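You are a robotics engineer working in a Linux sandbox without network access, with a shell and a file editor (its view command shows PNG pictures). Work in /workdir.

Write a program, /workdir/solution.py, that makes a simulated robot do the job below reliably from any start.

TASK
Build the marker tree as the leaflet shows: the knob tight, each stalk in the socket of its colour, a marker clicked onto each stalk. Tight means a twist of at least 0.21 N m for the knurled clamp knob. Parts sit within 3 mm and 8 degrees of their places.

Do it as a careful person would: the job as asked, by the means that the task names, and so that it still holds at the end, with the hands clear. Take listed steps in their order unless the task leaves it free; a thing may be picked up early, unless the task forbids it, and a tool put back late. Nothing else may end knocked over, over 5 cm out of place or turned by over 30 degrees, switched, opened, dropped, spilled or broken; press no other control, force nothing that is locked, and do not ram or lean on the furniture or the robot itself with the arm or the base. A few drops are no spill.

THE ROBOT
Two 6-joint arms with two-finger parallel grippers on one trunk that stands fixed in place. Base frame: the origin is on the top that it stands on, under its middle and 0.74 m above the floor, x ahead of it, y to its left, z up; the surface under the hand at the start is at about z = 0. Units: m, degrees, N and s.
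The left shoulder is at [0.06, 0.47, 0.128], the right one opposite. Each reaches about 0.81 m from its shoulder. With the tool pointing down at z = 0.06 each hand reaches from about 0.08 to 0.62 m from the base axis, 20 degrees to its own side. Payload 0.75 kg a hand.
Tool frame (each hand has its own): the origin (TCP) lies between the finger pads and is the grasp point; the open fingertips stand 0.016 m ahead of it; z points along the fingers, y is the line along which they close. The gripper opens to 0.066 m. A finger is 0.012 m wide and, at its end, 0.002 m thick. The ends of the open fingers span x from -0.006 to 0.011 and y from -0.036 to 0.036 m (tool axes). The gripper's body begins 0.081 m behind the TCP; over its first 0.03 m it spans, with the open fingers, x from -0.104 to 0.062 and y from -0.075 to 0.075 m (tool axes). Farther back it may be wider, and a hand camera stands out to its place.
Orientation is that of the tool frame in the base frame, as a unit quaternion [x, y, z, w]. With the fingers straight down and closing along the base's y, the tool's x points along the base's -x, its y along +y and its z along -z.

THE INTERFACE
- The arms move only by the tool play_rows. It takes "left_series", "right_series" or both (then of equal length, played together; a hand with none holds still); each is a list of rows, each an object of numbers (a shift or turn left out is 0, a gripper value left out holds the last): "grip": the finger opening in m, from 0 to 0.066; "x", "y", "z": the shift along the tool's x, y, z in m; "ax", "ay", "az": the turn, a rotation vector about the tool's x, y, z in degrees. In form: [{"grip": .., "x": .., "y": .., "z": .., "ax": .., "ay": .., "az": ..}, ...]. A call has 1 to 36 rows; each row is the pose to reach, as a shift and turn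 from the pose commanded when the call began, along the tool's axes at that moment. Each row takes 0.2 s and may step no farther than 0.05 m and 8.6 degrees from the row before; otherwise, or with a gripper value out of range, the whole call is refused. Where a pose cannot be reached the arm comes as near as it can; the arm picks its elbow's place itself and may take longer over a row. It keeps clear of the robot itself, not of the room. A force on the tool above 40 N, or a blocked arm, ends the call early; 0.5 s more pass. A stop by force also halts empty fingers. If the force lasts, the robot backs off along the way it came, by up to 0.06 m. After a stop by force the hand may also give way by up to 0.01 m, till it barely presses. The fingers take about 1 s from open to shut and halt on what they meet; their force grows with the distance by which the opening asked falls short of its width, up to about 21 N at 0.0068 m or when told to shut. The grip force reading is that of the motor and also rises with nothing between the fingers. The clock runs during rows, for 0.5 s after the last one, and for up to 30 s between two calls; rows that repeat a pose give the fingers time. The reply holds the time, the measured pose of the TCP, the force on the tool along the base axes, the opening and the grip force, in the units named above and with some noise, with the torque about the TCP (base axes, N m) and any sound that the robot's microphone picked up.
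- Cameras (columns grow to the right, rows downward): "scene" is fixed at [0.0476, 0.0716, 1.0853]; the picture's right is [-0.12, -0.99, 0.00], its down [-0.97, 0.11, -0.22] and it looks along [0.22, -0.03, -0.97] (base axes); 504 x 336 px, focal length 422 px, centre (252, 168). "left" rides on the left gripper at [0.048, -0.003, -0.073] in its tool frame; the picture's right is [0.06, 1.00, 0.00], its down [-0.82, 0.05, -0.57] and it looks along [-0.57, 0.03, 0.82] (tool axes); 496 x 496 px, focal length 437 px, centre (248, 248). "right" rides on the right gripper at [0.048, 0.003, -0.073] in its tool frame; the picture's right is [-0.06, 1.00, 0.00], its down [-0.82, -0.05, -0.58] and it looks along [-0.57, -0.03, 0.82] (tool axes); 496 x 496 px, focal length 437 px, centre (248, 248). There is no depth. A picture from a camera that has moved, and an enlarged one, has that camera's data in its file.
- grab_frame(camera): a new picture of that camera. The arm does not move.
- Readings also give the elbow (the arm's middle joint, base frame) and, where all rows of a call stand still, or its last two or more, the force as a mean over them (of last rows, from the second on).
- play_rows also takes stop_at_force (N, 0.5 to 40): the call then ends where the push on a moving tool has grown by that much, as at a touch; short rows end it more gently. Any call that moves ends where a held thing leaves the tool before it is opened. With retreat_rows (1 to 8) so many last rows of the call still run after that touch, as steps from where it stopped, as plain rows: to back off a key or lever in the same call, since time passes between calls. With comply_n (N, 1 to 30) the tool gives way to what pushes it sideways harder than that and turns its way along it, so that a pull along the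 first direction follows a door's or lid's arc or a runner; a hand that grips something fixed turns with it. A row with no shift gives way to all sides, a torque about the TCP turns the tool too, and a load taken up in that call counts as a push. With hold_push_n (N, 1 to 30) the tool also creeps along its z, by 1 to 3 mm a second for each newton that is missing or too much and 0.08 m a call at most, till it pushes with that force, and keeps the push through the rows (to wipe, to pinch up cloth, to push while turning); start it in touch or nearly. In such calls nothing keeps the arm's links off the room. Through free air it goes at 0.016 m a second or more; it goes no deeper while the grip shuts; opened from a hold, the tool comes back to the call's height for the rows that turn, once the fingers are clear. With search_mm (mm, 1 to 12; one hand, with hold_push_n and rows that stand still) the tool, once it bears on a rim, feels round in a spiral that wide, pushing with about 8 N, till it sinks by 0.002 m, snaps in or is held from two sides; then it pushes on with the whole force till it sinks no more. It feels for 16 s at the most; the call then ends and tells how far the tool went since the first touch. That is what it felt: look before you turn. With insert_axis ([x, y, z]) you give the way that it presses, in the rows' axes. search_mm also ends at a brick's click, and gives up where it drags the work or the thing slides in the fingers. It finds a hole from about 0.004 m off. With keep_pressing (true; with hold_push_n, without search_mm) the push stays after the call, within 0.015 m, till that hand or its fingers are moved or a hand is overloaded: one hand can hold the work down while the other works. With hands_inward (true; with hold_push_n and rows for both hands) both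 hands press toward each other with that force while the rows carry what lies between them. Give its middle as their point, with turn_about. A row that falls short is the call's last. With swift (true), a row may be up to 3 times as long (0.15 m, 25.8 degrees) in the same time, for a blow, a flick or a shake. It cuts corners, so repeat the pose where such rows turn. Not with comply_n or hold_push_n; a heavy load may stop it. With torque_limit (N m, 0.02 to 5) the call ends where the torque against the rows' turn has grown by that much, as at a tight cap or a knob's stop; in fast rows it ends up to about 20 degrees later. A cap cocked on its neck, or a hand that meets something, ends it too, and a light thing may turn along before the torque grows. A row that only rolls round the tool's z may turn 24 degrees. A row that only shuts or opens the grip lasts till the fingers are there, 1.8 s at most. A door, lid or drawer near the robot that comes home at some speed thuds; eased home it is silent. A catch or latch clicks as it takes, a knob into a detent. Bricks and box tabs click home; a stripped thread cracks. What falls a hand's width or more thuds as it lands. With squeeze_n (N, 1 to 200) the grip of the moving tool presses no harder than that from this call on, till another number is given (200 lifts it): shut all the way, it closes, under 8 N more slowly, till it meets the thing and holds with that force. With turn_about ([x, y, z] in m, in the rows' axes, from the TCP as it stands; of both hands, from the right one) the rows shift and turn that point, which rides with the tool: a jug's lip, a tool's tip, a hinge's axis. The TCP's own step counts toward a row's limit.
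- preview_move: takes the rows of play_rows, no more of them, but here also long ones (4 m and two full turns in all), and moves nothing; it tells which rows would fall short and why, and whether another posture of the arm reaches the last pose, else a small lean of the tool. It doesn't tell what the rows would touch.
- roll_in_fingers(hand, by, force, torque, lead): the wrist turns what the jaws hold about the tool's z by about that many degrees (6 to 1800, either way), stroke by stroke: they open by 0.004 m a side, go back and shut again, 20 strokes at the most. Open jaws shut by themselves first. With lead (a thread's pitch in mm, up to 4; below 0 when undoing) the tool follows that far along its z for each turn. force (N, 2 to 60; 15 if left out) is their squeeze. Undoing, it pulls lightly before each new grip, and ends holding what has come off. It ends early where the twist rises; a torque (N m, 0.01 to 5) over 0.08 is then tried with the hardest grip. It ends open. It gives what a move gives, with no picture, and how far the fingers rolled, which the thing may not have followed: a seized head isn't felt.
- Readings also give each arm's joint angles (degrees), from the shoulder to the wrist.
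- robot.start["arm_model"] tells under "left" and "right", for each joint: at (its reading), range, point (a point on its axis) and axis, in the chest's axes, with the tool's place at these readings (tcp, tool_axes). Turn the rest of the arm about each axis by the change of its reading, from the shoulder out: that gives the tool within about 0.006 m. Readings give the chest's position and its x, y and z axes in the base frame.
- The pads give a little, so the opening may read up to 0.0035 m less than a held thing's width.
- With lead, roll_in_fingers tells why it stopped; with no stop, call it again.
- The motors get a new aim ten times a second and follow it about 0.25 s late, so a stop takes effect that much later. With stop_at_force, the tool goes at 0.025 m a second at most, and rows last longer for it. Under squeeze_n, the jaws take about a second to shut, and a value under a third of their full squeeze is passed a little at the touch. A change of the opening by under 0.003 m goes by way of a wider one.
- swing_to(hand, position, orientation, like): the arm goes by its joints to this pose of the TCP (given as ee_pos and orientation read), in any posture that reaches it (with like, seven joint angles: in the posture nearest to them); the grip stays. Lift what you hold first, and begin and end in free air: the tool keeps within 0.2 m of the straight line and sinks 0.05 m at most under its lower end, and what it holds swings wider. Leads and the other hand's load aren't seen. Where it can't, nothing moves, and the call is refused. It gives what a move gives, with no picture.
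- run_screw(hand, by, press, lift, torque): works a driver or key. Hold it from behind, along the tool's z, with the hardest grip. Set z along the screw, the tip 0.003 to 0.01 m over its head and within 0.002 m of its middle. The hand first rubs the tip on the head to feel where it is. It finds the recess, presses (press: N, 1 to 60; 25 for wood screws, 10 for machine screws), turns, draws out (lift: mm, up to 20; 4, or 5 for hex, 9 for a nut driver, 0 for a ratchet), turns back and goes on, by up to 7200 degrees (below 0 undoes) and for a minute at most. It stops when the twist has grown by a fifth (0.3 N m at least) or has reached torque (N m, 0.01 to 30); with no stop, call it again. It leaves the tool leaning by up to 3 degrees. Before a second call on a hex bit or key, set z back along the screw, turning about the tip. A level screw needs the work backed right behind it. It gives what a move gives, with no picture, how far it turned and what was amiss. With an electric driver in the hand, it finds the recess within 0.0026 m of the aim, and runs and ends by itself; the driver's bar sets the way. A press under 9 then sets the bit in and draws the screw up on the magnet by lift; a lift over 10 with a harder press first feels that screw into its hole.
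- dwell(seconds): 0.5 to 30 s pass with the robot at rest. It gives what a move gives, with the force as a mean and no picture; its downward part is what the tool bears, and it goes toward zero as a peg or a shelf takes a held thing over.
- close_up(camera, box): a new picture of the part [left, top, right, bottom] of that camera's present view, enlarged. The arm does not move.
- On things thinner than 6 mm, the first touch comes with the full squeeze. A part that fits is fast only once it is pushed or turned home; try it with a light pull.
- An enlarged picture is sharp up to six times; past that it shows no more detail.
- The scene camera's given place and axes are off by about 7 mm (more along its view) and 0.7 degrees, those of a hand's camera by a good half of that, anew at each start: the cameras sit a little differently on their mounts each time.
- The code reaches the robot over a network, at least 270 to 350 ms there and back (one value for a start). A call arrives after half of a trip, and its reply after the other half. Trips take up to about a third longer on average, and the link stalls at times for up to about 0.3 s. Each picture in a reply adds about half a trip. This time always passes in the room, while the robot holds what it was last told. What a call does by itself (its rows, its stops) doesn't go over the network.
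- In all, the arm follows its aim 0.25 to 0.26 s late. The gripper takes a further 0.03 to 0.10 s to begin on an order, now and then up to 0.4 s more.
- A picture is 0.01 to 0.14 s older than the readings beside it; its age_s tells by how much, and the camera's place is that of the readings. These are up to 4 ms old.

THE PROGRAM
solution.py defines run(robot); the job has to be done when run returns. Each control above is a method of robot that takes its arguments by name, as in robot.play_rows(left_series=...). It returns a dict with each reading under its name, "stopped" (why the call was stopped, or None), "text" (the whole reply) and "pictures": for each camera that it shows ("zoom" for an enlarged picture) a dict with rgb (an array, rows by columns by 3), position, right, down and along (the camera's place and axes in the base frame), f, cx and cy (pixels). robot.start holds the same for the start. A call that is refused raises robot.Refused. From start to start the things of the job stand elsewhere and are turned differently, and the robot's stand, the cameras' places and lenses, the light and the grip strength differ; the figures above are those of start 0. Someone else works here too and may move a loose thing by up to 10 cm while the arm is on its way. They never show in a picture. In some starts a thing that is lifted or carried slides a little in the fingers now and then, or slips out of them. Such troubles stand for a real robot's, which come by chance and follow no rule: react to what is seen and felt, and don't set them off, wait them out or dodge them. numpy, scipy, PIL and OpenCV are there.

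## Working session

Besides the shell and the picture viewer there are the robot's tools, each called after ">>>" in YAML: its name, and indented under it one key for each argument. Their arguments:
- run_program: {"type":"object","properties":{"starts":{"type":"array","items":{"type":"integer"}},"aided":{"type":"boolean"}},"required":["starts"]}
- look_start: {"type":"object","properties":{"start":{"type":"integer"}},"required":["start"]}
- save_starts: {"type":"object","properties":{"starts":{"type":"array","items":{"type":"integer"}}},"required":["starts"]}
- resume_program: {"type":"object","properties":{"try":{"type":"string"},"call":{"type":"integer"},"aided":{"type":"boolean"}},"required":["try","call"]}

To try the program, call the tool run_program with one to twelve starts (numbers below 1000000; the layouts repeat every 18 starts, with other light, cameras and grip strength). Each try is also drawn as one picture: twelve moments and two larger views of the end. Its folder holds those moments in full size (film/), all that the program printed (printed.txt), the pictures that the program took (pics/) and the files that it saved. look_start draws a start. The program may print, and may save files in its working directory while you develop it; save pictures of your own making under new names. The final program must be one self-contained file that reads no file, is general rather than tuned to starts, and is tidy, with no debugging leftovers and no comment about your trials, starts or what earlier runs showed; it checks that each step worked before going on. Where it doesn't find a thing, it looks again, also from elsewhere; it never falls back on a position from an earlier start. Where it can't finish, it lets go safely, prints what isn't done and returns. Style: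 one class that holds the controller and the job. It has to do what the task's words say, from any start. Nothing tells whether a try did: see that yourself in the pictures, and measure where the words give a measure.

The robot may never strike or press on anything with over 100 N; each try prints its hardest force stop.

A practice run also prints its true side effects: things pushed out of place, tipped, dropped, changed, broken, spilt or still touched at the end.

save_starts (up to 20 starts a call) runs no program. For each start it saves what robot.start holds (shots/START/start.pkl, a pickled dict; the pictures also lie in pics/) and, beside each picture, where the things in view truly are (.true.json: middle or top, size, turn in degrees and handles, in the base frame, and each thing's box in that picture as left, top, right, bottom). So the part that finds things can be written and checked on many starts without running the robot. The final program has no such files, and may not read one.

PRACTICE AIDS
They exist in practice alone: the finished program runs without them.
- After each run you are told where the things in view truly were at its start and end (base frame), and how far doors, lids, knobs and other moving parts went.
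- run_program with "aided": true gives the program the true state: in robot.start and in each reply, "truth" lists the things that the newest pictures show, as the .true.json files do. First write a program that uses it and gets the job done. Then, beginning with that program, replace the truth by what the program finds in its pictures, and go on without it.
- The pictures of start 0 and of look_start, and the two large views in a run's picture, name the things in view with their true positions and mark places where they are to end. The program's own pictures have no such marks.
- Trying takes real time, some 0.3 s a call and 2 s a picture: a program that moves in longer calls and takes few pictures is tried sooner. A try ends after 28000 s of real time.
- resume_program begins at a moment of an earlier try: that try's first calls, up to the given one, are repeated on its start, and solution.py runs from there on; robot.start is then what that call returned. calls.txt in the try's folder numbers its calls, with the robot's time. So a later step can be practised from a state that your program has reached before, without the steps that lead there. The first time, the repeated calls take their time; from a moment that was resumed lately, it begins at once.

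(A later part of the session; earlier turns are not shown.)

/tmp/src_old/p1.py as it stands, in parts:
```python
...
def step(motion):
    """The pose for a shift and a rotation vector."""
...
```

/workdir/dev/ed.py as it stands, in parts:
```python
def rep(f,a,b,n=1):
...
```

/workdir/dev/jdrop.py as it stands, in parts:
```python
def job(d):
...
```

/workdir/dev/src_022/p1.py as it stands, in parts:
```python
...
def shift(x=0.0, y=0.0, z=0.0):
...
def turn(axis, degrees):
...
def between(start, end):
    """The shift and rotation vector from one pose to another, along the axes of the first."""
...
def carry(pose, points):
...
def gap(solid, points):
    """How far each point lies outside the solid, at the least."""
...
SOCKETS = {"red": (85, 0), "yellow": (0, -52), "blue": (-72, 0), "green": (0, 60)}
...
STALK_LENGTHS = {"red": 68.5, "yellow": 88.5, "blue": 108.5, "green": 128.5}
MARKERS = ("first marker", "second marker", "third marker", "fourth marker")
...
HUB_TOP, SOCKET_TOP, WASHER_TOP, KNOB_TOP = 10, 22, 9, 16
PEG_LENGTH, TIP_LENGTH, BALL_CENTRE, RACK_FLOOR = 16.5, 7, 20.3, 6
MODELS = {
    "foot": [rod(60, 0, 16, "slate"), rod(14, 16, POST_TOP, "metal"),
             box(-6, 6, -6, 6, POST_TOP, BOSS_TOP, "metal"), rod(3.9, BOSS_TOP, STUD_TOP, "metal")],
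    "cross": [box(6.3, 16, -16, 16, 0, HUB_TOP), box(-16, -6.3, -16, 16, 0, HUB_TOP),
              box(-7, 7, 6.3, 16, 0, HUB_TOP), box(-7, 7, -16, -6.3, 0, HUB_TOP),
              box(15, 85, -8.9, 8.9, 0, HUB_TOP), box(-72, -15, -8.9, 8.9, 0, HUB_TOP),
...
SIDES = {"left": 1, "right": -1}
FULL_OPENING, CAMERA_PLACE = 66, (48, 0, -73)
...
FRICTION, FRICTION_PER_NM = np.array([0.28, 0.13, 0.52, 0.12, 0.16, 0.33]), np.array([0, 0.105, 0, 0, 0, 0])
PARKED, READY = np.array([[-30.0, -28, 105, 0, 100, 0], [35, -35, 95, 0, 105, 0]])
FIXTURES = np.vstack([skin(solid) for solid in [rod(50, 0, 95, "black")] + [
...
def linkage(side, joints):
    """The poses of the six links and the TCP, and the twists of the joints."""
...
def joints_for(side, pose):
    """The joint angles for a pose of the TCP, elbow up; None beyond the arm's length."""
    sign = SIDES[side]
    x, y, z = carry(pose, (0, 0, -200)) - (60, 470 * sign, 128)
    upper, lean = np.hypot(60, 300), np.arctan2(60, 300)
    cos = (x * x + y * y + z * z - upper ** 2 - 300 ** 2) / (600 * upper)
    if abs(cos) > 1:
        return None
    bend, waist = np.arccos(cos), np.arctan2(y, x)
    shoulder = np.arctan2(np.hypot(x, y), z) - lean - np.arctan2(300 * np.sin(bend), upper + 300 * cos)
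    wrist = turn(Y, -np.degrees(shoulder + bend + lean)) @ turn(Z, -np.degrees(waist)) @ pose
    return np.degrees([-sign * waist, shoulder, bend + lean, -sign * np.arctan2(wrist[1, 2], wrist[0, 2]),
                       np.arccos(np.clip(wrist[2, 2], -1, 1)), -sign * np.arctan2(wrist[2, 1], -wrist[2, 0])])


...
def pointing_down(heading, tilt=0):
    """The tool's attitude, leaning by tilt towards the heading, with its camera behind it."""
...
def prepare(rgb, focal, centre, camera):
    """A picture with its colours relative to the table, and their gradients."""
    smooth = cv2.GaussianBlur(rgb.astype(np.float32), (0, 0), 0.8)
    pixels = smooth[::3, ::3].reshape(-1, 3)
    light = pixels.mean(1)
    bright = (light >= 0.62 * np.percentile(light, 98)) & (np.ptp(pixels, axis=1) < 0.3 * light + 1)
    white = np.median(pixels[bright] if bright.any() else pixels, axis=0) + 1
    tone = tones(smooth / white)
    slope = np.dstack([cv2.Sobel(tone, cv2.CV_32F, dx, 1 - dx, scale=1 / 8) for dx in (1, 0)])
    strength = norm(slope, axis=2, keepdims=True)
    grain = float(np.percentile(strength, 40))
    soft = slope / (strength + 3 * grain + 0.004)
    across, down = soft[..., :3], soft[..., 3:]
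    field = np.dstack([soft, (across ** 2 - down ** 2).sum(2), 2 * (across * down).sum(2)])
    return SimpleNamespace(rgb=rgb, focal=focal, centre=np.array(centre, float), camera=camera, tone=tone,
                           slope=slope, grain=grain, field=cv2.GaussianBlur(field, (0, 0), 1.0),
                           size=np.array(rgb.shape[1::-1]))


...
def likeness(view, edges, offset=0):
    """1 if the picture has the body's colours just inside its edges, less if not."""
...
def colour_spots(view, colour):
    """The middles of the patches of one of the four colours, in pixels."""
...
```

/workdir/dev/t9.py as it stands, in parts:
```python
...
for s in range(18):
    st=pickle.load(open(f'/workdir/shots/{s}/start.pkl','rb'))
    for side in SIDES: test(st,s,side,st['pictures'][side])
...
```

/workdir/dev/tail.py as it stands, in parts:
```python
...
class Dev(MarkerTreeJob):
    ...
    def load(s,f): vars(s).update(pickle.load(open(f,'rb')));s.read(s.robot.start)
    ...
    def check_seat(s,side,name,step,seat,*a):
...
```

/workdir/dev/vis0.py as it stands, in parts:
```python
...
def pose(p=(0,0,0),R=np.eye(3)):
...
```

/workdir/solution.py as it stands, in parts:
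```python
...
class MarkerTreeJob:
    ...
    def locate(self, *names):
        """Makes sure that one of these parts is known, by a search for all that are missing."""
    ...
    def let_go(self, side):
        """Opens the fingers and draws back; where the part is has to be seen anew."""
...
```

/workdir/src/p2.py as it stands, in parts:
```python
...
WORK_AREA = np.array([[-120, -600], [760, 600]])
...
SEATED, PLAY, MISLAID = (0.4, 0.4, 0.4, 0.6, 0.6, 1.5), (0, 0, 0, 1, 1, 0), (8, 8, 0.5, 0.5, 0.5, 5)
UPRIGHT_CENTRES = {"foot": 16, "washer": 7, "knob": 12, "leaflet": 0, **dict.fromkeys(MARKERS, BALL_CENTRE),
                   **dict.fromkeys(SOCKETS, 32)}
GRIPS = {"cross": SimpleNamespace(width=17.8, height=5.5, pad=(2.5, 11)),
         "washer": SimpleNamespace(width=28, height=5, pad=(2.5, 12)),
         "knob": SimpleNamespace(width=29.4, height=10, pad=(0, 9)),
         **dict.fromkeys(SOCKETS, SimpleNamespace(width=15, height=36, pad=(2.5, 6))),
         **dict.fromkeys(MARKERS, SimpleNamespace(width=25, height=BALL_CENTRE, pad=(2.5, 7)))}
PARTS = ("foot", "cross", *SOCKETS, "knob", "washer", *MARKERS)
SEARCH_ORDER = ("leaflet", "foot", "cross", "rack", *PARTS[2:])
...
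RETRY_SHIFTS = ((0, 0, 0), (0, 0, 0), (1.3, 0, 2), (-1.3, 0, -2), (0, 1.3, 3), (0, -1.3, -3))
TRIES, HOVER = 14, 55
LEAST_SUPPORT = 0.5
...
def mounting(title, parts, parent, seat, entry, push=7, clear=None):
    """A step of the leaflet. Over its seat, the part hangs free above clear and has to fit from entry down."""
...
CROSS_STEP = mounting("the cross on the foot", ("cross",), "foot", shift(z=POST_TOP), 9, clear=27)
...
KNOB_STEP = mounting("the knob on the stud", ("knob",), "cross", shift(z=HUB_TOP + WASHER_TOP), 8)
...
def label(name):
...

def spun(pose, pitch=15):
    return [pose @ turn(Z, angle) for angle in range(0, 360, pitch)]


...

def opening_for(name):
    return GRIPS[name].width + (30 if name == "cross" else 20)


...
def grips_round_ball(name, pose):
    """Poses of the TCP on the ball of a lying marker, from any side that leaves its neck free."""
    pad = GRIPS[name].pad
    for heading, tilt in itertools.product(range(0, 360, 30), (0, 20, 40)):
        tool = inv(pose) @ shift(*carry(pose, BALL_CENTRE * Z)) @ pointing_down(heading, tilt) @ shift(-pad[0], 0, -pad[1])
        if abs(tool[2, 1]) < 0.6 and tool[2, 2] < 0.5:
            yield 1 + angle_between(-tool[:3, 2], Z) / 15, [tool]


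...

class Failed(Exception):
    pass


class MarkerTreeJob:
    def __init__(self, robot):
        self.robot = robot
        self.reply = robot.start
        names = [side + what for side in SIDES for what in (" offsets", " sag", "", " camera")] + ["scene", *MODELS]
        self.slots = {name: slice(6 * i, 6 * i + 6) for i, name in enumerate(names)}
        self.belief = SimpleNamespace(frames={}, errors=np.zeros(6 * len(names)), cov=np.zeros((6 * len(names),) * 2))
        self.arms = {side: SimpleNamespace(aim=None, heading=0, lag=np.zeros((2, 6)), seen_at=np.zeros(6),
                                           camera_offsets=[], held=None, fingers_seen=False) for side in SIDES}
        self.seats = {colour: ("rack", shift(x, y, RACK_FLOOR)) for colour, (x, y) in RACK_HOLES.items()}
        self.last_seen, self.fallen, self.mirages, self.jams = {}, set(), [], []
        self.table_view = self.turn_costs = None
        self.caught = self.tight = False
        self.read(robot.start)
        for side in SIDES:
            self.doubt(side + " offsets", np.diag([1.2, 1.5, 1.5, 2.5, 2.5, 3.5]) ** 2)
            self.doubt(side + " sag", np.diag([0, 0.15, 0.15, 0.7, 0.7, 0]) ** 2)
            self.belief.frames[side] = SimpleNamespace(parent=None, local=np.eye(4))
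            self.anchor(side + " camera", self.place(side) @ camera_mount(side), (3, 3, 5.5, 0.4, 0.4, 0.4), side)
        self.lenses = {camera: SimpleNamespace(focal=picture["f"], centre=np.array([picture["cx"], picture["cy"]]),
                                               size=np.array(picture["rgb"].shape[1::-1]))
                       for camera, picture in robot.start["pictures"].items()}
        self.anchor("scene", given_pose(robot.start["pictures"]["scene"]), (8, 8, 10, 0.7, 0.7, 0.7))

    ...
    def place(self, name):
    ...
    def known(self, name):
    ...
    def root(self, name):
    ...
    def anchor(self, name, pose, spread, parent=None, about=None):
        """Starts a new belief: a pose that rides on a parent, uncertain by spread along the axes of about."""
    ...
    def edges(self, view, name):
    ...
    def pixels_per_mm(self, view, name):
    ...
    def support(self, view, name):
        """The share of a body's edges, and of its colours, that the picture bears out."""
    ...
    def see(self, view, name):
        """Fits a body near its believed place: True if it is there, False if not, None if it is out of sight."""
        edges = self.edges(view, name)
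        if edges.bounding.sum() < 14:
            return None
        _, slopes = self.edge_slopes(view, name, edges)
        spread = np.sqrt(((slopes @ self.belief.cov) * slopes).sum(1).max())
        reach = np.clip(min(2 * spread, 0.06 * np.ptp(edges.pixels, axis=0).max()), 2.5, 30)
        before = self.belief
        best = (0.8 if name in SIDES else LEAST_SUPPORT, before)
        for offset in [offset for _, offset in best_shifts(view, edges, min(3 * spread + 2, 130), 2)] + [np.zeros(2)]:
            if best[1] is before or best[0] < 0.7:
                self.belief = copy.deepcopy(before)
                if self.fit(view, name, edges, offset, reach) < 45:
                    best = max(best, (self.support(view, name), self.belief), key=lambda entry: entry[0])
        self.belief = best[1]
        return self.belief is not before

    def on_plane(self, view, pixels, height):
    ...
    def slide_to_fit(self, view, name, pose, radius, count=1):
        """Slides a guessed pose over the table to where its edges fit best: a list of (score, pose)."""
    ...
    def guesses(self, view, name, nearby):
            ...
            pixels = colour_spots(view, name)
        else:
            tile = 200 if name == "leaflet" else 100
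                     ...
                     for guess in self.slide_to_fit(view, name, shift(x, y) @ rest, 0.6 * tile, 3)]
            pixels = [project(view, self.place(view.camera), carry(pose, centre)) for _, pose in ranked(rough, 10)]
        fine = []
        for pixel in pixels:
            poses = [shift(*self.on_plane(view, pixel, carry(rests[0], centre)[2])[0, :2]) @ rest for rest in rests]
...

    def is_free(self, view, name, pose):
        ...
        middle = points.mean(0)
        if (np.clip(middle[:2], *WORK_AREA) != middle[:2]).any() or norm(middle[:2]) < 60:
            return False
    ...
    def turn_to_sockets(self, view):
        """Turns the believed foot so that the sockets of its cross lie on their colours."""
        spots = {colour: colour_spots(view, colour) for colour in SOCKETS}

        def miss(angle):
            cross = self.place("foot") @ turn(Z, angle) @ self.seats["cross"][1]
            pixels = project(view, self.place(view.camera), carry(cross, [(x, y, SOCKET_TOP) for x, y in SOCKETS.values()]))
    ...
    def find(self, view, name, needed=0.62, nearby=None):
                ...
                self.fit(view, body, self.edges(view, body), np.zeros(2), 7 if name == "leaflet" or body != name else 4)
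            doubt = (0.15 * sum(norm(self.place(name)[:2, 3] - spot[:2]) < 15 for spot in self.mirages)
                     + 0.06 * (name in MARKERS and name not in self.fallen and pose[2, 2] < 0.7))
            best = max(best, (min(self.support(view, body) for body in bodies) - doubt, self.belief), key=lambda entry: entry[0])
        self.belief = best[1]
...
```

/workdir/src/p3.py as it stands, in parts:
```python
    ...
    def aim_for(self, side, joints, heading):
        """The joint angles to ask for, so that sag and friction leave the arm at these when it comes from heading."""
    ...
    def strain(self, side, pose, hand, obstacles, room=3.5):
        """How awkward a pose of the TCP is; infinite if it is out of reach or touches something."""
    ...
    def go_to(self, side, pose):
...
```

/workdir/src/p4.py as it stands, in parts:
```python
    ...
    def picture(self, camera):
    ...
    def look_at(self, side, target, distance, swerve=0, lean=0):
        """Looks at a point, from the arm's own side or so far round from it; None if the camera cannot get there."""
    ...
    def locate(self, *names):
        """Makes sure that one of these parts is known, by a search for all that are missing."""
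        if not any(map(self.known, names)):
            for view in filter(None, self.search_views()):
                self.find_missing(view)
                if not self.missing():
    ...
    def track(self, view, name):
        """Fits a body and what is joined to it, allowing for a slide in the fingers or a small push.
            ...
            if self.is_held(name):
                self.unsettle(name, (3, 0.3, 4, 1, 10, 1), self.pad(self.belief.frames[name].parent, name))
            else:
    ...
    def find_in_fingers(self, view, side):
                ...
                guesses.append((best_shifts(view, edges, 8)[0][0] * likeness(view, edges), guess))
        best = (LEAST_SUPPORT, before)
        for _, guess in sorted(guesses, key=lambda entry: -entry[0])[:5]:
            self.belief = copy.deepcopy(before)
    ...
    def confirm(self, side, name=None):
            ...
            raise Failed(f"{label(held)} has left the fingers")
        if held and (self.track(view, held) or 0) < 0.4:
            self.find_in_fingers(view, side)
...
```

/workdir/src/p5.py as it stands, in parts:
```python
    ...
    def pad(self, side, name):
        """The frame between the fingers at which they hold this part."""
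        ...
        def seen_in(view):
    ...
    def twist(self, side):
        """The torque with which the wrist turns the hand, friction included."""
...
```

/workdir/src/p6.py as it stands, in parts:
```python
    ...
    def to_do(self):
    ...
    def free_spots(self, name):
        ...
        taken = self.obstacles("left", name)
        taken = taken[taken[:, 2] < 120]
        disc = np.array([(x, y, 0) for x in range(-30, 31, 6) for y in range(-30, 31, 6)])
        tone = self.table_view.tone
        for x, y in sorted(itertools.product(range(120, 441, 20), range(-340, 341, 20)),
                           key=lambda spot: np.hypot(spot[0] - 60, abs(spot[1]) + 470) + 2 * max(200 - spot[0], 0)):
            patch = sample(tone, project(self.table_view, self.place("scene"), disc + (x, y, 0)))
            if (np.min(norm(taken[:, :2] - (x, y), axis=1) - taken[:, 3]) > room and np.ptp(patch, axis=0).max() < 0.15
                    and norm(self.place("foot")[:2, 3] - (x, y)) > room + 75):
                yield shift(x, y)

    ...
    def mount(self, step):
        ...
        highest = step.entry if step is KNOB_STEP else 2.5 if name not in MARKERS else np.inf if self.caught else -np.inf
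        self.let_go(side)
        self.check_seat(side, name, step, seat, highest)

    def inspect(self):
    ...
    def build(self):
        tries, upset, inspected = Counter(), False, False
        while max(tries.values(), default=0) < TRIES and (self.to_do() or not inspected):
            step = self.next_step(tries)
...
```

```bash
cd /workdir; export OMP_NUM_THREADS=1 OPENBLAS_NUM_THREADS=1 PYTHONPATH=$PYTHONPATH:/workdir/dev; cp -r src dev/src_024; python3 - <<'P'
from ed import *
rep('p1.py','''    bright = (light >= 0.62 * np.percentile(light, 98)) & (np.ptp(pixels, axis=1) < 0.3 * light + 1)
    white = np.median(pixels[bright] if bright.any() else pixels, axis=0) + 1
''','''    white = np.median(pixels[light >= 0.62 * np.percentile(light, 98)], axis=0) + 1
''')
rep('p2.py','''            doubt = (0.15 * sum(norm(self.place(name)[:2, 3] - spot[:2]) < 15 for spot in self.mirages)
                     + 0.06 * (name in MARKERS and name not in self.fallen and pose[2, 2] < 0.7))
''','''            mirage = name in PARTS[2:] and any(norm(self.place(name)[:2, 3] - spot[:2]) < 15 for spot in self.mirages)
            doubt = 0.18 * mirage + 0.06 * (name in MARKERS and name not in self.fallen and pose[2, 2] < 0.7)
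''')
rep('p2.py','TRIES, HOVER = 14, 55','TRIES, VAIN_SEARCHES, HOVER = 14, 3, 55')
rep('p2.py','''        self.caught = self.tight = False
''','''        self.caught = self.tight = False
        self.vain_searches = 0
''')
rep('p4.py','''        if not any(map(self.known, names)):
            raise Failed(f"{label(names[0])} is nowhere to be seen")''','''        if not any(map(self.known, names)):
            self.vain_searches += 1
            raise Failed(f"{label(names[0])} is nowhere to be seen")''')
rep('p6.py','''        while max(tries.values(), default=0) < TRIES and (self.to_do() or not inspected):''','''        while (self.to_do() or not inspected) and max(tries.values(), default=0) < TRIES and self.vain_searches < VAIN_SEARCHES:''')
rep('p4.py','''        best = (LEAST_SUPPORT, before)
        for _, guess in sorted''','''        best = (max(LEAST_SUPPORT, self.support(view, name) + 0.1), before)
        for _, guess in sorted''')
rep('p4.py','(self.track(view, held) or 0) < 0.4:','(self.track(view, held) or 0) < 0.65:')
P
grep -h "  see" runs/022_start*/dev.txt | awk '{print}' | head -3; python3 - <<'P'
import pickle,glob,numpy as np,cv2
for s in range(100,140):
    try: st=pickle.load(open(f'/workdir/shots/{s}/start.pkl','rb'))
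    except Exception as e: print(s,e);continue
    row=[]
    for c in('scene','left','right'):
        im=st['pictures'][c]['rgb'].astype(np.float32)
        sm=cv2.GaussianBlur(im,(0,0),0.8);px=sm[::3,::3].reshape(-1,3);l=px.mean(1)
        w=np.median(px[l>=.62*np.percentile(l,98)],axis=0)
        g=im.mean(2);n=np.median(abs(g-cv2.medianBlur(g,3))[l.reshape(sm[::3,::3].shape[:2]).repeat(3,0).repeat(3,1)[:g.shape[0],:g.shape[1]]>.62*np.percentile(l,98)])
        gx=np.hypot(cv2.Sobel(g,cv2.CV_32F,1,0),cv2.Sobel(g,cv2.CV_32F,0,1))/8
        row.append('%3.0f %3.0f %3.0f n%.1f sh%.2f sat%.2f'%(*w,n,np.percentile(gx,99.8)/w.mean(),(im.max(2)>=254).mean()))
    print(s,' | '.join(row))
P
```

```text
[16 t50 r122]   see r right True sup 0.91 chi 2 [-0.4 -1.2  3.5 -0.4 -0.2 -0.1] [148.2 -64.9 255.2]
[16 t50 r122]   see r foot True sup 0.82 chi 3 [-13.4   5.    0.2   1.4   0.1   0.9] [165.3  20.8  -0. ]
[16 t50 r122]   see r cross True sup 0.78 chi 3 [25.3  7.4  0.5  0.   0.1 -3.7] [332.2 389.    0. ]
100 209 187 170 n0.7 sh0.52 sat0.01 | 178 171 159 n0.3 sh0.52 sat0.00 | 169 162 154 n0.3 sh0.27 sat0.00
101 127 132 128 n0.3 sh0.47 sat0.00 | 119 118 111 n0.3 sh0.46 sat0.00 | 131 132 125 n0.7 sh0.47 sat0.00
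102 167 164 160 n0.3 sh0.44 sat0.00 | 138 145 148 n0.7 sh0.44 sat0.00 | 147 164 164 n0.7 sh0.30 sat0.00
103 141 134 124 n0.7 sh0.46 sat0.00 | 135 131 121 n0.3 sh0.33 sat0.00 | 132 137 132 n0.3 sh0.26 sat0.00
104 152 148 140 n0.7 sh0.57 sat0.00 | 173 165 156 n1.0 sh0.44 sat0.00 | 160 149 136 n0.3 sh0.35 sat0.00
105 131 140 136 n0.7 sh0.48 sat0.00 | 128 135 133 n0.3 sh0.45 sat0.00 | 140 143 140 n0.3 sh0.41 sat0.00
106 135 137 133 n0.7 sh0.42 sat0.00 | 148 147 140 n0.3 sh0.39 sat0.00 | 134 130 123 n0.3 sh0.43 sat0.00
107 163 160 149 n0.3 sh0.58 sat0.00 | 160 151 137 n0.3 sh0.30 sat0.00 | 173 173 163 n1.0 sh0.41 sat0.00
108 158 152 144 n0.7 sh0.47 sat0.00 | 134 129 122 n0.3 sh0.34 sat0.00 | 134 133 129 n0.3 sh0.30 sat0.00
109 131 136 135 n0.3 sh0.40 sat0.00 | 125 127 121 n0.7 sh0.34 sat0.00 | 131 136 135 n0.7 sh0.26 sat0.00
110 151 151 144 n0.7 sh0.41 sat0.00 | 182 186 176 n0.3 sh0.22 sat0.00 | 140 141 134 n0.7 sh0.45 sat0.00
111 159 148 133 n0.7 sh0.43 sat0.00 | 153 141 123 n0.7 sh0.37 sat0.00 | 141 137 123 n0.7 sh0.41 sat0.00
112 149 150 146 n0.7 sh0.43 sat0.00 | 144 144 142 n0.3 sh0.37 sat0.00 | 126 125 123 n0.3 sh0.37 sat0.00
113 146 141 134 n0.3 sh0.49 sat0.00 | 122 122 118 n0.3 sh0.40 sat0.00 | 149 138 129 n0.7 sh0.41 sat0.00
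114 146 146 141 n1.0 sh0.54 sat0.00 | 142 137 129 n1.0 sh0.41 sat0.00 | 144 136 124 n0.3 sh0.39 sat0.00
115 143 143 142 n0.3 sh0.55 sat0.00 | 130 133 133 n1.0 sh0.32 sat0.00 | 130 137 139 n0.3 sh0.24 sat0.00
116 173 175 168 n0.3 sh0.51 sat0.00 | 153 151 142 n0.3 sh0.31 sat0.00 | 157 155 148 n0.3 sh0.49 sat0.00
117 151 148 143 n1.0 sh0.51 sat0.00 | 142 135 127 n1.0 sh0.54 sat0.00 | 146 137 126 n0.7 sh0.43 sat0.00
118 166 162 149 n0.3 sh0.43 sat0.00 | 178 176 166 n0.7 sh0.51 sat0.00 | 173 174 165 n0.3 sh0.40 sat0.00
119 145 145 145 n0.7 sh0.46 sat0.00 | 138 139 135 n0.7 sh0.40 sat0.00 | 128 126 122 n0.3 sh0.23 sat0.00
120 147 143 135 n0.7 sh0.55 sat0.00 | 164 164 159 n0.3 sh0.36 sat0.00 | 145 135 125 n0.3 sh0.42 sat0.00
121 163 157 145 n0.7 sh0.43 sat0.00 | 138 129 121 n1.0 sh0.51 sat0.00 | 127 117 107 n0.3 sh0.37 sat0.00
122 141 144 135 n0.7 sh0.57 sat0.00 | 132 131 119 n0.7 sh0.26 sat0.00 | 151 150 139 n0.3 sh0.32 sat0.00
123 165 159 146 n0.7 sh0.54 sat0.00 | 151 143 128 n0.3 sh0.50 sat0.00 | 135 130 117 n0.7 sh0.33 sat0.00
124 140 133 121 n1.0 sh0.43 sat0.00 | 138 132 121 n1.0 sh0.42 sat0.00 | 140 134 123 n1.0 sh0.35 sat0.00
125 167 162 152 n0.3 sh0.45 sat0.00 | 177 173 162 n0.7 sh0.32 sat0.00 | 143 140 135 n0.3 sh0.42 sat0.00
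126 146 139 128 n0.3 sh0.44 sat0.00 | 140 134 125 n0.3 sh0.31 sat0.00 | 143 139 132 n0.7 sh0.29 sat0.00
127 148 153 147 n0.3 sh0.53 sat0.00 | 137 139 132 n0.3 sh0.43 sat0.00 | 139 143 137 n0.3 sh0.46 sat0.00
128 161 166 170 n0.3 sh0.56 sat0.00 | 168 170 172 n0.3 sh0.28 sat0.00 | 158 163 168 n1.0 sh0.39 sat0.00
129 199 194 185 n1.0 sh0.45 sat0.00 | 185 179 170 n0.7 sh0.38 sat0.00 | 161 154 149 n0.3 sh0.36 sat0.00
130 179 174 165 n1.0 sh0.48 sat0.00 | 169 164 156 n0.3 sh0.38 sat0.00 | 157 151 144 n0.3 sh0.55 sat0.00
131 133 126 116 n1.0 sh0.43 sat0.00 | 124 112  99 n0.3 sh0.28 sat0.00 | 132 133 126 n1.0 sh0.41 sat0.00
132 139 132 123 n0.3 sh0.48 sat0.00 | 144 140 129 n0.3 sh0.29 sat0.00 | 130 123 113 n0.3 sh0.34 sat0.00
133 174 171 166 n1.0 sh0.52 sat0.00 | 168 167 162 n0.7 sh0.41 sat0.00 | 158 162 161 n0.3 sh0.23 sat0.00
134 156 157 154 n1.0 sh0.49 sat0.00 | 123 122 119 n0.3 sh0.26 sat0.00 | 145 144 141 n0.3 sh0.38 sat0.00
135 132 128 117 n0.3 sh0.41 sat0.00 | 142 141 131 n0.3 sh0.28 sat0.00 | 133 131 121 n0.7 sh0.30 sat0.00
136 158 161 161 n1.0 sh0.39 sat0.00 | 129 129 126 n0.3 sh0.35 sat0.00 | 142 144 141 n0.3 sh0.39 sat0.00
137 137 138 129 n0.7 sh0.43 sat0.00 | 131 121 108 n0.3 sh0.35 sat0.00 | 122 122 116 n0.3 sh0.32 sat0.00
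138 129 125 117 n0.7 sh0.46 sat0.00 | 128 132 128 n0.3 sh0.48 sat0.00 | 112 125 123 n0.7 sh0.44 sat0.00
139 178 161 141 n1.0 sh0.53 sat0.00 | 153 150 138 n0.3 sh0.41 sat0.00 | 173 167 153 n0.7 sh0.29 sat0.00
```

```bash
cd /workdir; export OMP_NUM_THREADS=1 OPENBLAS_NUM_THREADS=1 PYTHONPATH=$PYTHONPATH:/workdir/dev; python3 - <<'P'
from ed import *
rep('p2.py','''class Failed(Exception):
    pass


class MarkerTreeJob:
''','''class MarkerTreeJob:
    """The controller and the job. A step that does not work raises RuntimeError, and is then tried again."""

''')
rep('p6.py','''        self.let_go(side)
        self.check_seat(side, name, step, seat, highest)''','''        self.let_go(side)
        self.locate(step.parent)
        self.check_seat(side, name, step, seat, highest)''')
rep('p6.py','''        taken = taken[taken[:, 2] < 120]
''','''        taken = taken[taken[:, 2] < 120]
        if self.known("foot"):
            taken = np.vstack([taken, (*self.place("foot")[:3, 3], 75)])
''')
rep('p6.py','''            if (np.min(norm(taken[:, :2] - (x, y), axis=1) - taken[:, 3]) > room and np.ptp(patch, axis=0).max() < 0.15
                    and norm(self.place("foot")[:2, 3] - (x, y)) > room + 75):
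''','''            if np.min(norm(taken[:, :2] - (x, y), axis=1) - taken[:, 3]) > room and np.ptp(patch, axis=0).max() < 0.15:
''')
P
sed -i 's/\bFailed\b/RuntimeError/g' src/p?.py dev/tail.py dev/jdrop.py; awk 'length>130{print FILENAME": "FNR": "length}' src/p?.py; awk 'length>120' src/p?.py | wc -l; grep -l "Failed" dev/*.py; dev/build.sh jall; python3 -m pyflakes solution.py 2>/dev/null | head; ls runs | tail -5; df -h /workdir | tail -1; du -sh runs
```

```text
src/p2.py: 414: 137
src/p3.py: 103: 131
src/p4.py: 129: 134
src/p5.py: 154: 133
27
dev/t16.py
023_start32
024_start42
024_start44
024_start46
024_start50
/dev/vda        252G  6.8G   75G   9% /
5.2G	runs
```

```bash
cd /workdir; sed -i 's/\bFailed\b/RuntimeError/g' dev/t16.py; awk 'length>120{print FILENAME":"FNR":"$0}' src/p?.py
```

```text
src/p1.py:264:    return shift(*CAMERA_PLACE) @ shift(y=-3 * SIDES[side]) @ turn(Z, -90 - 3.45 * SIDES[side]) @ turn(X, 35.08) @ turn(Z, 180)
src/p1.py:307:    return np.vstack([np.linspace(start, end, int(norm(end - start) / 20) + 2) for start, end in zip(corners, corners[1:])])
src/p2.py:25:    return SimpleNamespace(title=title, parts=parts, parent=parent, seat=seat, entry=entry, push=push, clear=clear or entry)
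src/p2.py:34:MARKER_STEPS = [mounting(f"a marker on the {colour} stalk", MARKERS, colour, shift(z=length - TIP_LENGTH), TIP_LENGTH, 14)
src/p2.py:76:    tilts = (0, 15, 25, 35, 45, -15, -25) if standing else (35, 45, 55, 65, 75, 90, 105, 120, -35, *range(-45, -121, -15))
src/p2.py:93:        tool = inv(pose) @ shift(*carry(pose, BALL_CENTRE * Z)) @ pointing_down(heading, tilt) @ shift(-pad[0], 0, -pad[1])
src/p2.py:326:        close = found & (abs(misses) < np.clip((3 if name == "leaflet" else 0.5) * self.pixels_per_mm(view, name), 1, 3))
src/p2.py:361:        return [(score * likeness(view, edges, offset), shift(*self.on_plane(view, pixel + offset, middle[2])[0] - middle) @ pose)
src/p2.py:374:                    yield from self.slide_to_fit(view, name, shift(origin.real, origin.imag) @ turn(Z, np.degrees(heading)), 10)
src/p2.py:404:            spots = [spot for spot in self.on_plane(view, grid, centre[2]) if (np.clip(spot[:2], *WORK_AREA) == spot[:2]).all()]
src/p2.py:414:            fine += ranked([guess for pose in poses for guess in self.slide_to_fit(view, name, pose, 20 if name == "leaflet" else 6)], 2)
src/p2.py:427:        sunk = np.any([gap(solid, carry(inv(place), points)) < 0.5 for place, solids in others.values() for solid in solids]
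src/p2.py:439:            pixels = project(view, self.place(view.camera), carry(cross, [(x, y, SOCKET_TOP) for x, y in SOCKETS.values()]))
src/p2.py:463:            best = max(best, (min(self.support(view, body) for body in bodies) - doubt, self.belief), key=lambda entry: entry[0])
src/p3.py:103:        return norm(between(linkage(side, arm.aim).tool, linkage(side, self.aim_for(side, arm.joints, arm.heading)).tool)[:3]) > 11
src/p3.py:116:            used &= abs(travel) >= least * np.array([0.15, 0.1, 0.15, 0.04, 0.04, 0.3]) * (1 + (travel * arm.heading < 0))
src/p4.py:129:        counts = {other: self.edges(view, other).bounding.sum() for other in MODELS if self.known(other) and self.root(other) == root}
src/p4.py:138:            return np.average([self.support(view, other) for other in shown], weights=[counts[other] for other in shown])
src/p5.py:24:        self.go_to(side, tool(next((back for back in (100, 70) if self.strain(side, tool(back), hand, obstacles) < np.inf), 45)))
src/p5.py:48:        self.anchor(name, shift(*-aside * tool[:3, 1]) @ pose, (1.2, 0.4, 1.2, 1.2, 2.5, 1.2), side, self.pad(side, name))
src/p5.py:154:        if not (seen_in(self.picture(side)) or any(seen_in(self.look_at(side, middle, 200, swerve, 10)) for swerve in (0, 70, -70))):
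src/p5.py:191:        """Twists on in small steps until the knob resists firmly or the fingers keep slipping; returns the peak twist."""
src/p6.py:15:        seats = zip(self.turn_costs, spun(step.seat, 90)) if step is CROSS_STEP else ((0, seat) for seat in spun(step.seat))
src/p6.py:93:        """Chooses the turn of the cross that leaves the later steps easiest, and fetches markers that it would shut in."""
src/p6.py:134:        highest = step.entry if step is KNOB_STEP else 2.5 if name not in MARKERS else np.inf if self.caught else -np.inf
src/p6.py:145:            if not all(True in verdict for verdict in verdicts.values()) and (view := self.look_at(side, top, 300, swerve, 20)):
src/p6.py:176:        while (self.to_do() or not inspected) and max(tries.values(), default=0) < TRIES and self.vain_searches < VAIN_SEARCHES:
```

```bash
cd /workdir; export OMP_NUM_THREADS=1 OPENBLAS_NUM_THREADS=1 PYTHONPATH=$PYTHONPATH:/workdir/dev; python3 - <<'P'
from ed import *
rep('p1.py','''    return shift(*CAMERA_PLACE) @ shift(y=-3 * SIDES[side]) @ turn(Z, -90 - 3.45 * SIDES[side]) @ turn(X, 35.08) @ turn(Z, 180)
''','''    sign = SIDES[side]
    return shift(*CAMERA_PLACE) @ shift(y=-3 * sign) @ turn(Z, -90 - 3.45 * sign) @ turn(X, 35.08) @ turn(Z, 180)
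''')
rep('p1.py','''    return np.vstack([np.linspace(start, end, int(norm(end - start) / 20) + 2) for start, end in zip(corners, corners[1:])])
''','''    return np.vstack([np.linspace(start, end, int(norm(end - start) / 20) + 2)
                      for start, end in zip(corners, corners[1:])])
''')
rep('p2.py','''    return SimpleNamespace(title=title, parts=parts, parent=parent, seat=seat, entry=entry, push=push, clear=clear or entry)
''','''    return SimpleNamespace(title=title, parts=parts, parent=parent, seat=seat, entry=entry, push=push,
                           clear=clear or entry)
''')
rep('p2.py','''MARKER_STEPS = [mounting(f"a marker on the {colour} stalk", MARKERS, colour, shift(z=length - TIP_LENGTH), TIP_LENGTH, 14)
                for colour, length in STALK_LENGTHS.items()]''','''MARKER_STEPS = [mounting(f"a marker on the {colour} stalk", MARKERS, colour, shift(z=length - TIP_LENGTH),
                         TIP_LENGTH, 14) for colour, length in STALK_LENGTHS.items()]''')
rep('p2.py','''    tilts = (0, 15, 25, 35, 45, -15, -25) if standing else (35, 45, 55, 65, 75, 90, 105, 120, -35, *range(-45, -121, -15))
''','''    tilts = STANDING_TILTS if standing else LYING_TILTS
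''')
rep('p2.py','''PARTS = ("foot",''','''STANDING_TILTS = (0, 15, 25, 35, 45, -15, -25)
LYING_TILTS = (35, 45, 55, 65, 75, 90, 105, 120, -35, -45, -60, -75, -90, -105, -120)
PARTS = ("foot",''')
rep('p2.py','''    pad = GRIPS[name].pad
    for heading, tilt in itertools.product(range(0, 360, 30), (0, 20, 40)):
        tool = inv(pose) @ shift(*carry(pose, BALL_CENTRE * Z)) @ pointing_down(heading, tilt) @ shift(-pad[0], 0, -pad[1])
''','''    pad, centre = GRIPS[name].pad, carry(pose, BALL_CENTRE * Z)
    for heading, tilt in itertools.product(range(0, 360, 30), (0, 20, 40)):
        tool = inv(pose) @ shift(*centre) @ pointing_down(heading, tilt) @ shift(-pad[0], 0, -pad[1])
''')
rep('p2.py','''        close = found & (abs(misses) < np.clip((3 if name == "leaflet" else 0.5) * self.pixels_per_mm(view, name), 1, 3))
        share = np.average(close, weights=edges.bounding * (1.0 + edges.sure))
''','''        tolerance = np.clip((3 if name == "leaflet" else 0.5) * self.pixels_per_mm(view, name), 1, 3)
        share = np.average(found & (abs(misses) < tolerance), weights=edges.bounding * (1.0 + edges.sure))
''')
rep('p2.py','''        return [(score * likeness(view, edges, offset), shift(*self.on_plane(view, pixel + offset, middle[2])[0] - middle) @ pose)
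''','''        return [(score * likeness(view, edges, offset),
                 shift(*self.on_plane(view, pixel + offset, middle[2])[0] - middle) @ pose)
''')
rep('p2.py','''                    yield from self.slide_to_fit(view, name, shift(origin.real, origin.imag) @ turn(Z, np.degrees(heading)), 10)
''','''                    pose = shift(origin.real, origin.imag) @ turn(Z, np.degrees(heading))
                    yield from self.slide_to_fit(view, name, pose, 10)
''')
rep('p2.py','''            spots = [spot for spot in self.on_plane(view, grid, centre[2]) if (np.clip(spot[:2], *WORK_AREA) == spot[:2]).all()]
''','''            spots = filter(in_work_area, self.on_plane(view, grid, centre[2]))
''')
rep('p2.py','''        if (np.clip(middle[:2], *WORK_AREA) != middle[:2]).any() or norm(middle[:2]) < 60:''','''        if not in_work_area(middle) or norm(middle[:2]) < 60:''')
rep('p2.py','''def spun(pose''','''def in_work_area(point):
    return (np.clip(point[:2], *WORK_AREA) == point[:2]).all()


def spun(pose''')
rep('p2.py','''        fine = []
''','''        fine, radius = [], 20 if name == "leaflet" else 6
''')
rep('p2.py','''self.slide_to_fit(view, name, pose, 20 if name == "leaflet" else 6)], 2)''','''self.slide_to_fit(view, name, pose, radius)], 2)''')
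rep('p2.py','''        sunk = np.any([gap(solid, carry(inv(place), points)) < 0.5 for place, solids in others.values() for solid in solids]
                      + [np.zeros(len(points), bool)], axis=0)
''','''        sunk = np.zeros(len(points), bool)
        for place, solids in others.values():
            sunk |= np.any([gap(solid, carry(inv(place), points)) < 0.5 for solid in solids], axis=0)
''')
rep('p2.py','''        spots = {colour: colour_spots(view, colour) for colour in SOCKETS}

''','''        spots = {colour: colour_spots(view, colour) for colour in SOCKETS}
        tops = [(x, y, SOCKET_TOP) for x, y in SOCKETS.values()]

''')
rep('p2.py','''carry(cross, [(x, y, SOCKET_TOP) for x, y in SOCKETS.values()]))''','''carry(cross, tops))''')
rep('p2.py','''            best = max(best, (min(self.support(view, body) for body in bodies) - doubt, self.belief), key=lambda entry: entry[0])
''','''            best = better(best, (min(self.support(view, body) for body in bodies) - doubt, self.belief))
''')
rep('p2.py','''best = max(best, (self.support(view, name), self.belief), key=lambda entry: entry[0])''','''best = better(best, (self.support(view, name), self.belief))''')
rep('p4.py','''best = max(best, (self.support(view, name), self.belief), key=lambda entry: entry[0])''','''best = better(best, (self.support(view, name), self.belief))''')
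rep('p2.py','''def opening_for(''','''def better(first, second):
    return second if second[0] > first[0] else first


def opening_for(''')
rep('p3.py','''        return norm(between(linkage(side, arm.aim).tool, linkage(side, self.aim_for(side, arm.joints, arm.heading)).tool)[:3]) > 11
''','''        unloaded = self.aim_for(side, arm.joints, arm.heading)
        return norm(between(linkage(side, arm.aim).tool, linkage(side, unloaded).tool)[:3]) > 11
''')
rep('p3.py','''            used &= abs(travel) >= least * np.array([0.15, 0.1, 0.15, 0.04, 0.04, 0.3]) * (1 + (travel * arm.heading < 0))
''','''            used &= abs(travel) >= least * FINEST_STEPS * (1 + (travel * arm.heading < 0))
''')
rep('p1.py','''PARKED, READY =''','''FINEST_STEPS = np.array([0.15, 0.1, 0.15, 0.04, 0.04, 0.3])
PARKED, READY =''')
rep('p4.py','''        counts = {other: self.edges(view, other).bounding.sum() for other in MODELS if self.known(other) and self.root(other) == root}
''','''        counts = {other: self.edges(view, other).bounding.sum()
                  for other in MODELS if self.known(other) and self.root(other) == root}
''')
rep('p4.py','''            return np.average([self.support(view, other) for other in shown], weights=[counts[other] for other in shown])
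''','''            return np.average([self.support(view, other) for other in shown], weights=list(map(counts.get, shown)))
''')
rep('p5.py','''        self.go_to(side, tool(next((back for back in (100, 70) if self.strain(side, tool(back), hand, obstacles) < np.inf), 45)))
''','''        distance = next((back for back in (100, 70) if self.strain(side, tool(back), hand, obstacles) < np.inf), 45)
        self.go_to(side, tool(distance))
''')
rep('p5.py','''        self.anchor(name, shift(*-aside * tool[:3, 1]) @ pose, (1.2, 0.4, 1.2, 1.2, 2.5, 1.2), side, self.pad(side, name))
''','''        self.anchor(name, shift(*-aside * tool[:3, 1]) @ pose, GRIPPED, side, self.pad(side, name))
''')
rep('p2.py','''UPRIGHT_CENTRES =''','''GRIPPED, SLID = (1.2, 0.4, 1.2, 1.2, 2.5, 1.2), (3, 0.3, 4, 1, 10, 1)
UPRIGHT_CENTRES =''')
rep('p4.py','(3, 0.3, 4, 1, 10, 1)','SLID')
rep('p5.py','''        if not (seen_in(self.picture(side)) or any(seen_in(self.look_at(side, middle, 200, swerve, 10)) for swerve in (0, 70, -70))):
''','''        more_views = (self.look_at(side, middle, 200, swerve, 10) for swerve in (0, 70, -70))
        if not (seen_in(self.picture(side)) or any(map(seen_in, more_views))):
''')
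rep('p5.py','''"""Twists on in small steps until the knob resists firmly or the fingers keep slipping; returns the peak twist."""''','''"""Twists on in small steps until the knob resists firmly or the fingers keep slipping; returns the peak."""''')
rep('p6.py','''        seats = zip(self.turn_costs, spun(step.seat, 90)) if step is CROSS_STEP else ((0, seat) for seat in spun(step.seat))
''','''        seats = zip(self.turn_costs, spun(step.seat, 90)) if step is CROSS_STEP else zip([0] * 24, spun(step.seat))
''')
rep('p6.py','''"""Chooses the turn of the cross that leaves the later steps easiest, and fetches markers that it would shut in."""''','''"""Chooses the turn of the cross that leaves the later steps easiest, and moves markers it would shut in."""''')
rep('p6.py','''        highest = step.entry if step is KNOB_STEP else 2.5 if name not in MARKERS else np.inf if self.caught else -np.inf
''','''        highest = step.entry if step is KNOB_STEP else 2.5
        if name in MARKERS:
            highest = np.inf if self.caught else -np.inf
''')
rep('p6.py','''            if not all(True in verdict for verdict in verdicts.values()) and (view := self.look_at(side, top, 300, swerve, 20)):
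''','''            if all(True in verdict for verdict in verdicts.values()):
                break
            if view := self.look_at(side, top, 300, swerve, 20):
''')
rep('p6.py','''        while (self.to_do() or not inspected) and max(tries.values(), default=0) < TRIES and self.vain_searches < VAIN_SEARCHES:
''','''        while self.to_do() or not inspected:
            if max(tries.values(), default=0) >= TRIES or self.vain_searches >= VAIN_SEARCHES:
                return
''')
P
awk 'length>120{print FILENAME":"FNR":"$0}' src/p?.py; dev/build.sh jall; sed -n 1,30p dev/t16.py | cut -c1-160; time python3 dev/t16.py 100 2>&1 | tail -8 | cut -c1-200
```

```text
exec(open('/workdir/dev/t5.py').read().split('def show')[0].replace("j.fill_rack()","j.fill('rack')"))
for s in map(int,sys.argv[1:]):
    j=setup(s);t=time.time()
    p=j.reply['pictures']['scene'];j.table_view=prepare(p['rgb']*0+200,p['f'],(p['cx'],p['cy']),'scene')
    j.measure_boss=lambda *a:True
    log=[];out=[]
    def take(p): log.append(f'RELAY {p.name} {p.side} {p.cost:.1f} from {j.place(p.name)[:2,3]}');j.p=p
    def sd(side,goals): j.anchor(j.p.name,goals[0][1],ON_TABLE);log.append(f'to {goals[0][1][:2,3]}')
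    j.take,j.set_down=take,sd
    try:
        j.prepare_tree();log.append(str(np.array(j.turn_costs)));out=[]
        for step in STEPS:
            if not step.parts: continue
            pl=j.plan_step(step,j.goals(step))
            if pl is None: out.append('?');continue
            if pl.cost==np.inf: j.relay(step,pl.name,0);pl=j.plan_step(step,j.goals(step))
            g=j.best_goal(pl.side,pl.grip,j.goals(step),HAND_BODY+finger_room(opening_for(pl.name)),j.obstacles(pl.side,pl.name))[1]
            j.seats[pl.name]=step.parent,inv(j.place(step.parent))@g;j.anchor(pl.name,g,SEATED,step.parent)
            out.append(f'{pl.name[:3]}:{pl.side[0]}{angle_between(-pl.grip[:3,2],Z):.0f}/{pl.cost:.1f}')
    except RuntimeError as e: log.append('FAILED '+str(e))
    print(s,*out,'%.0fs'%(time.time()-t),*log,flush=True)
100 cro:l0/31.2 was:l0/4.1 kno:l0/2.2 red:r0/2.5 yel:r0/3.3 blu:r15/5.0 gre:r25/5.8 fou:r15/1.2 sec:r15/1.3 fir:r15/1.7 thi:l15/1.9 38s [30.4 30.2 31.3 29. ]
real	0m38.342s
user	0m38.150s
sys	0m0.100s
```

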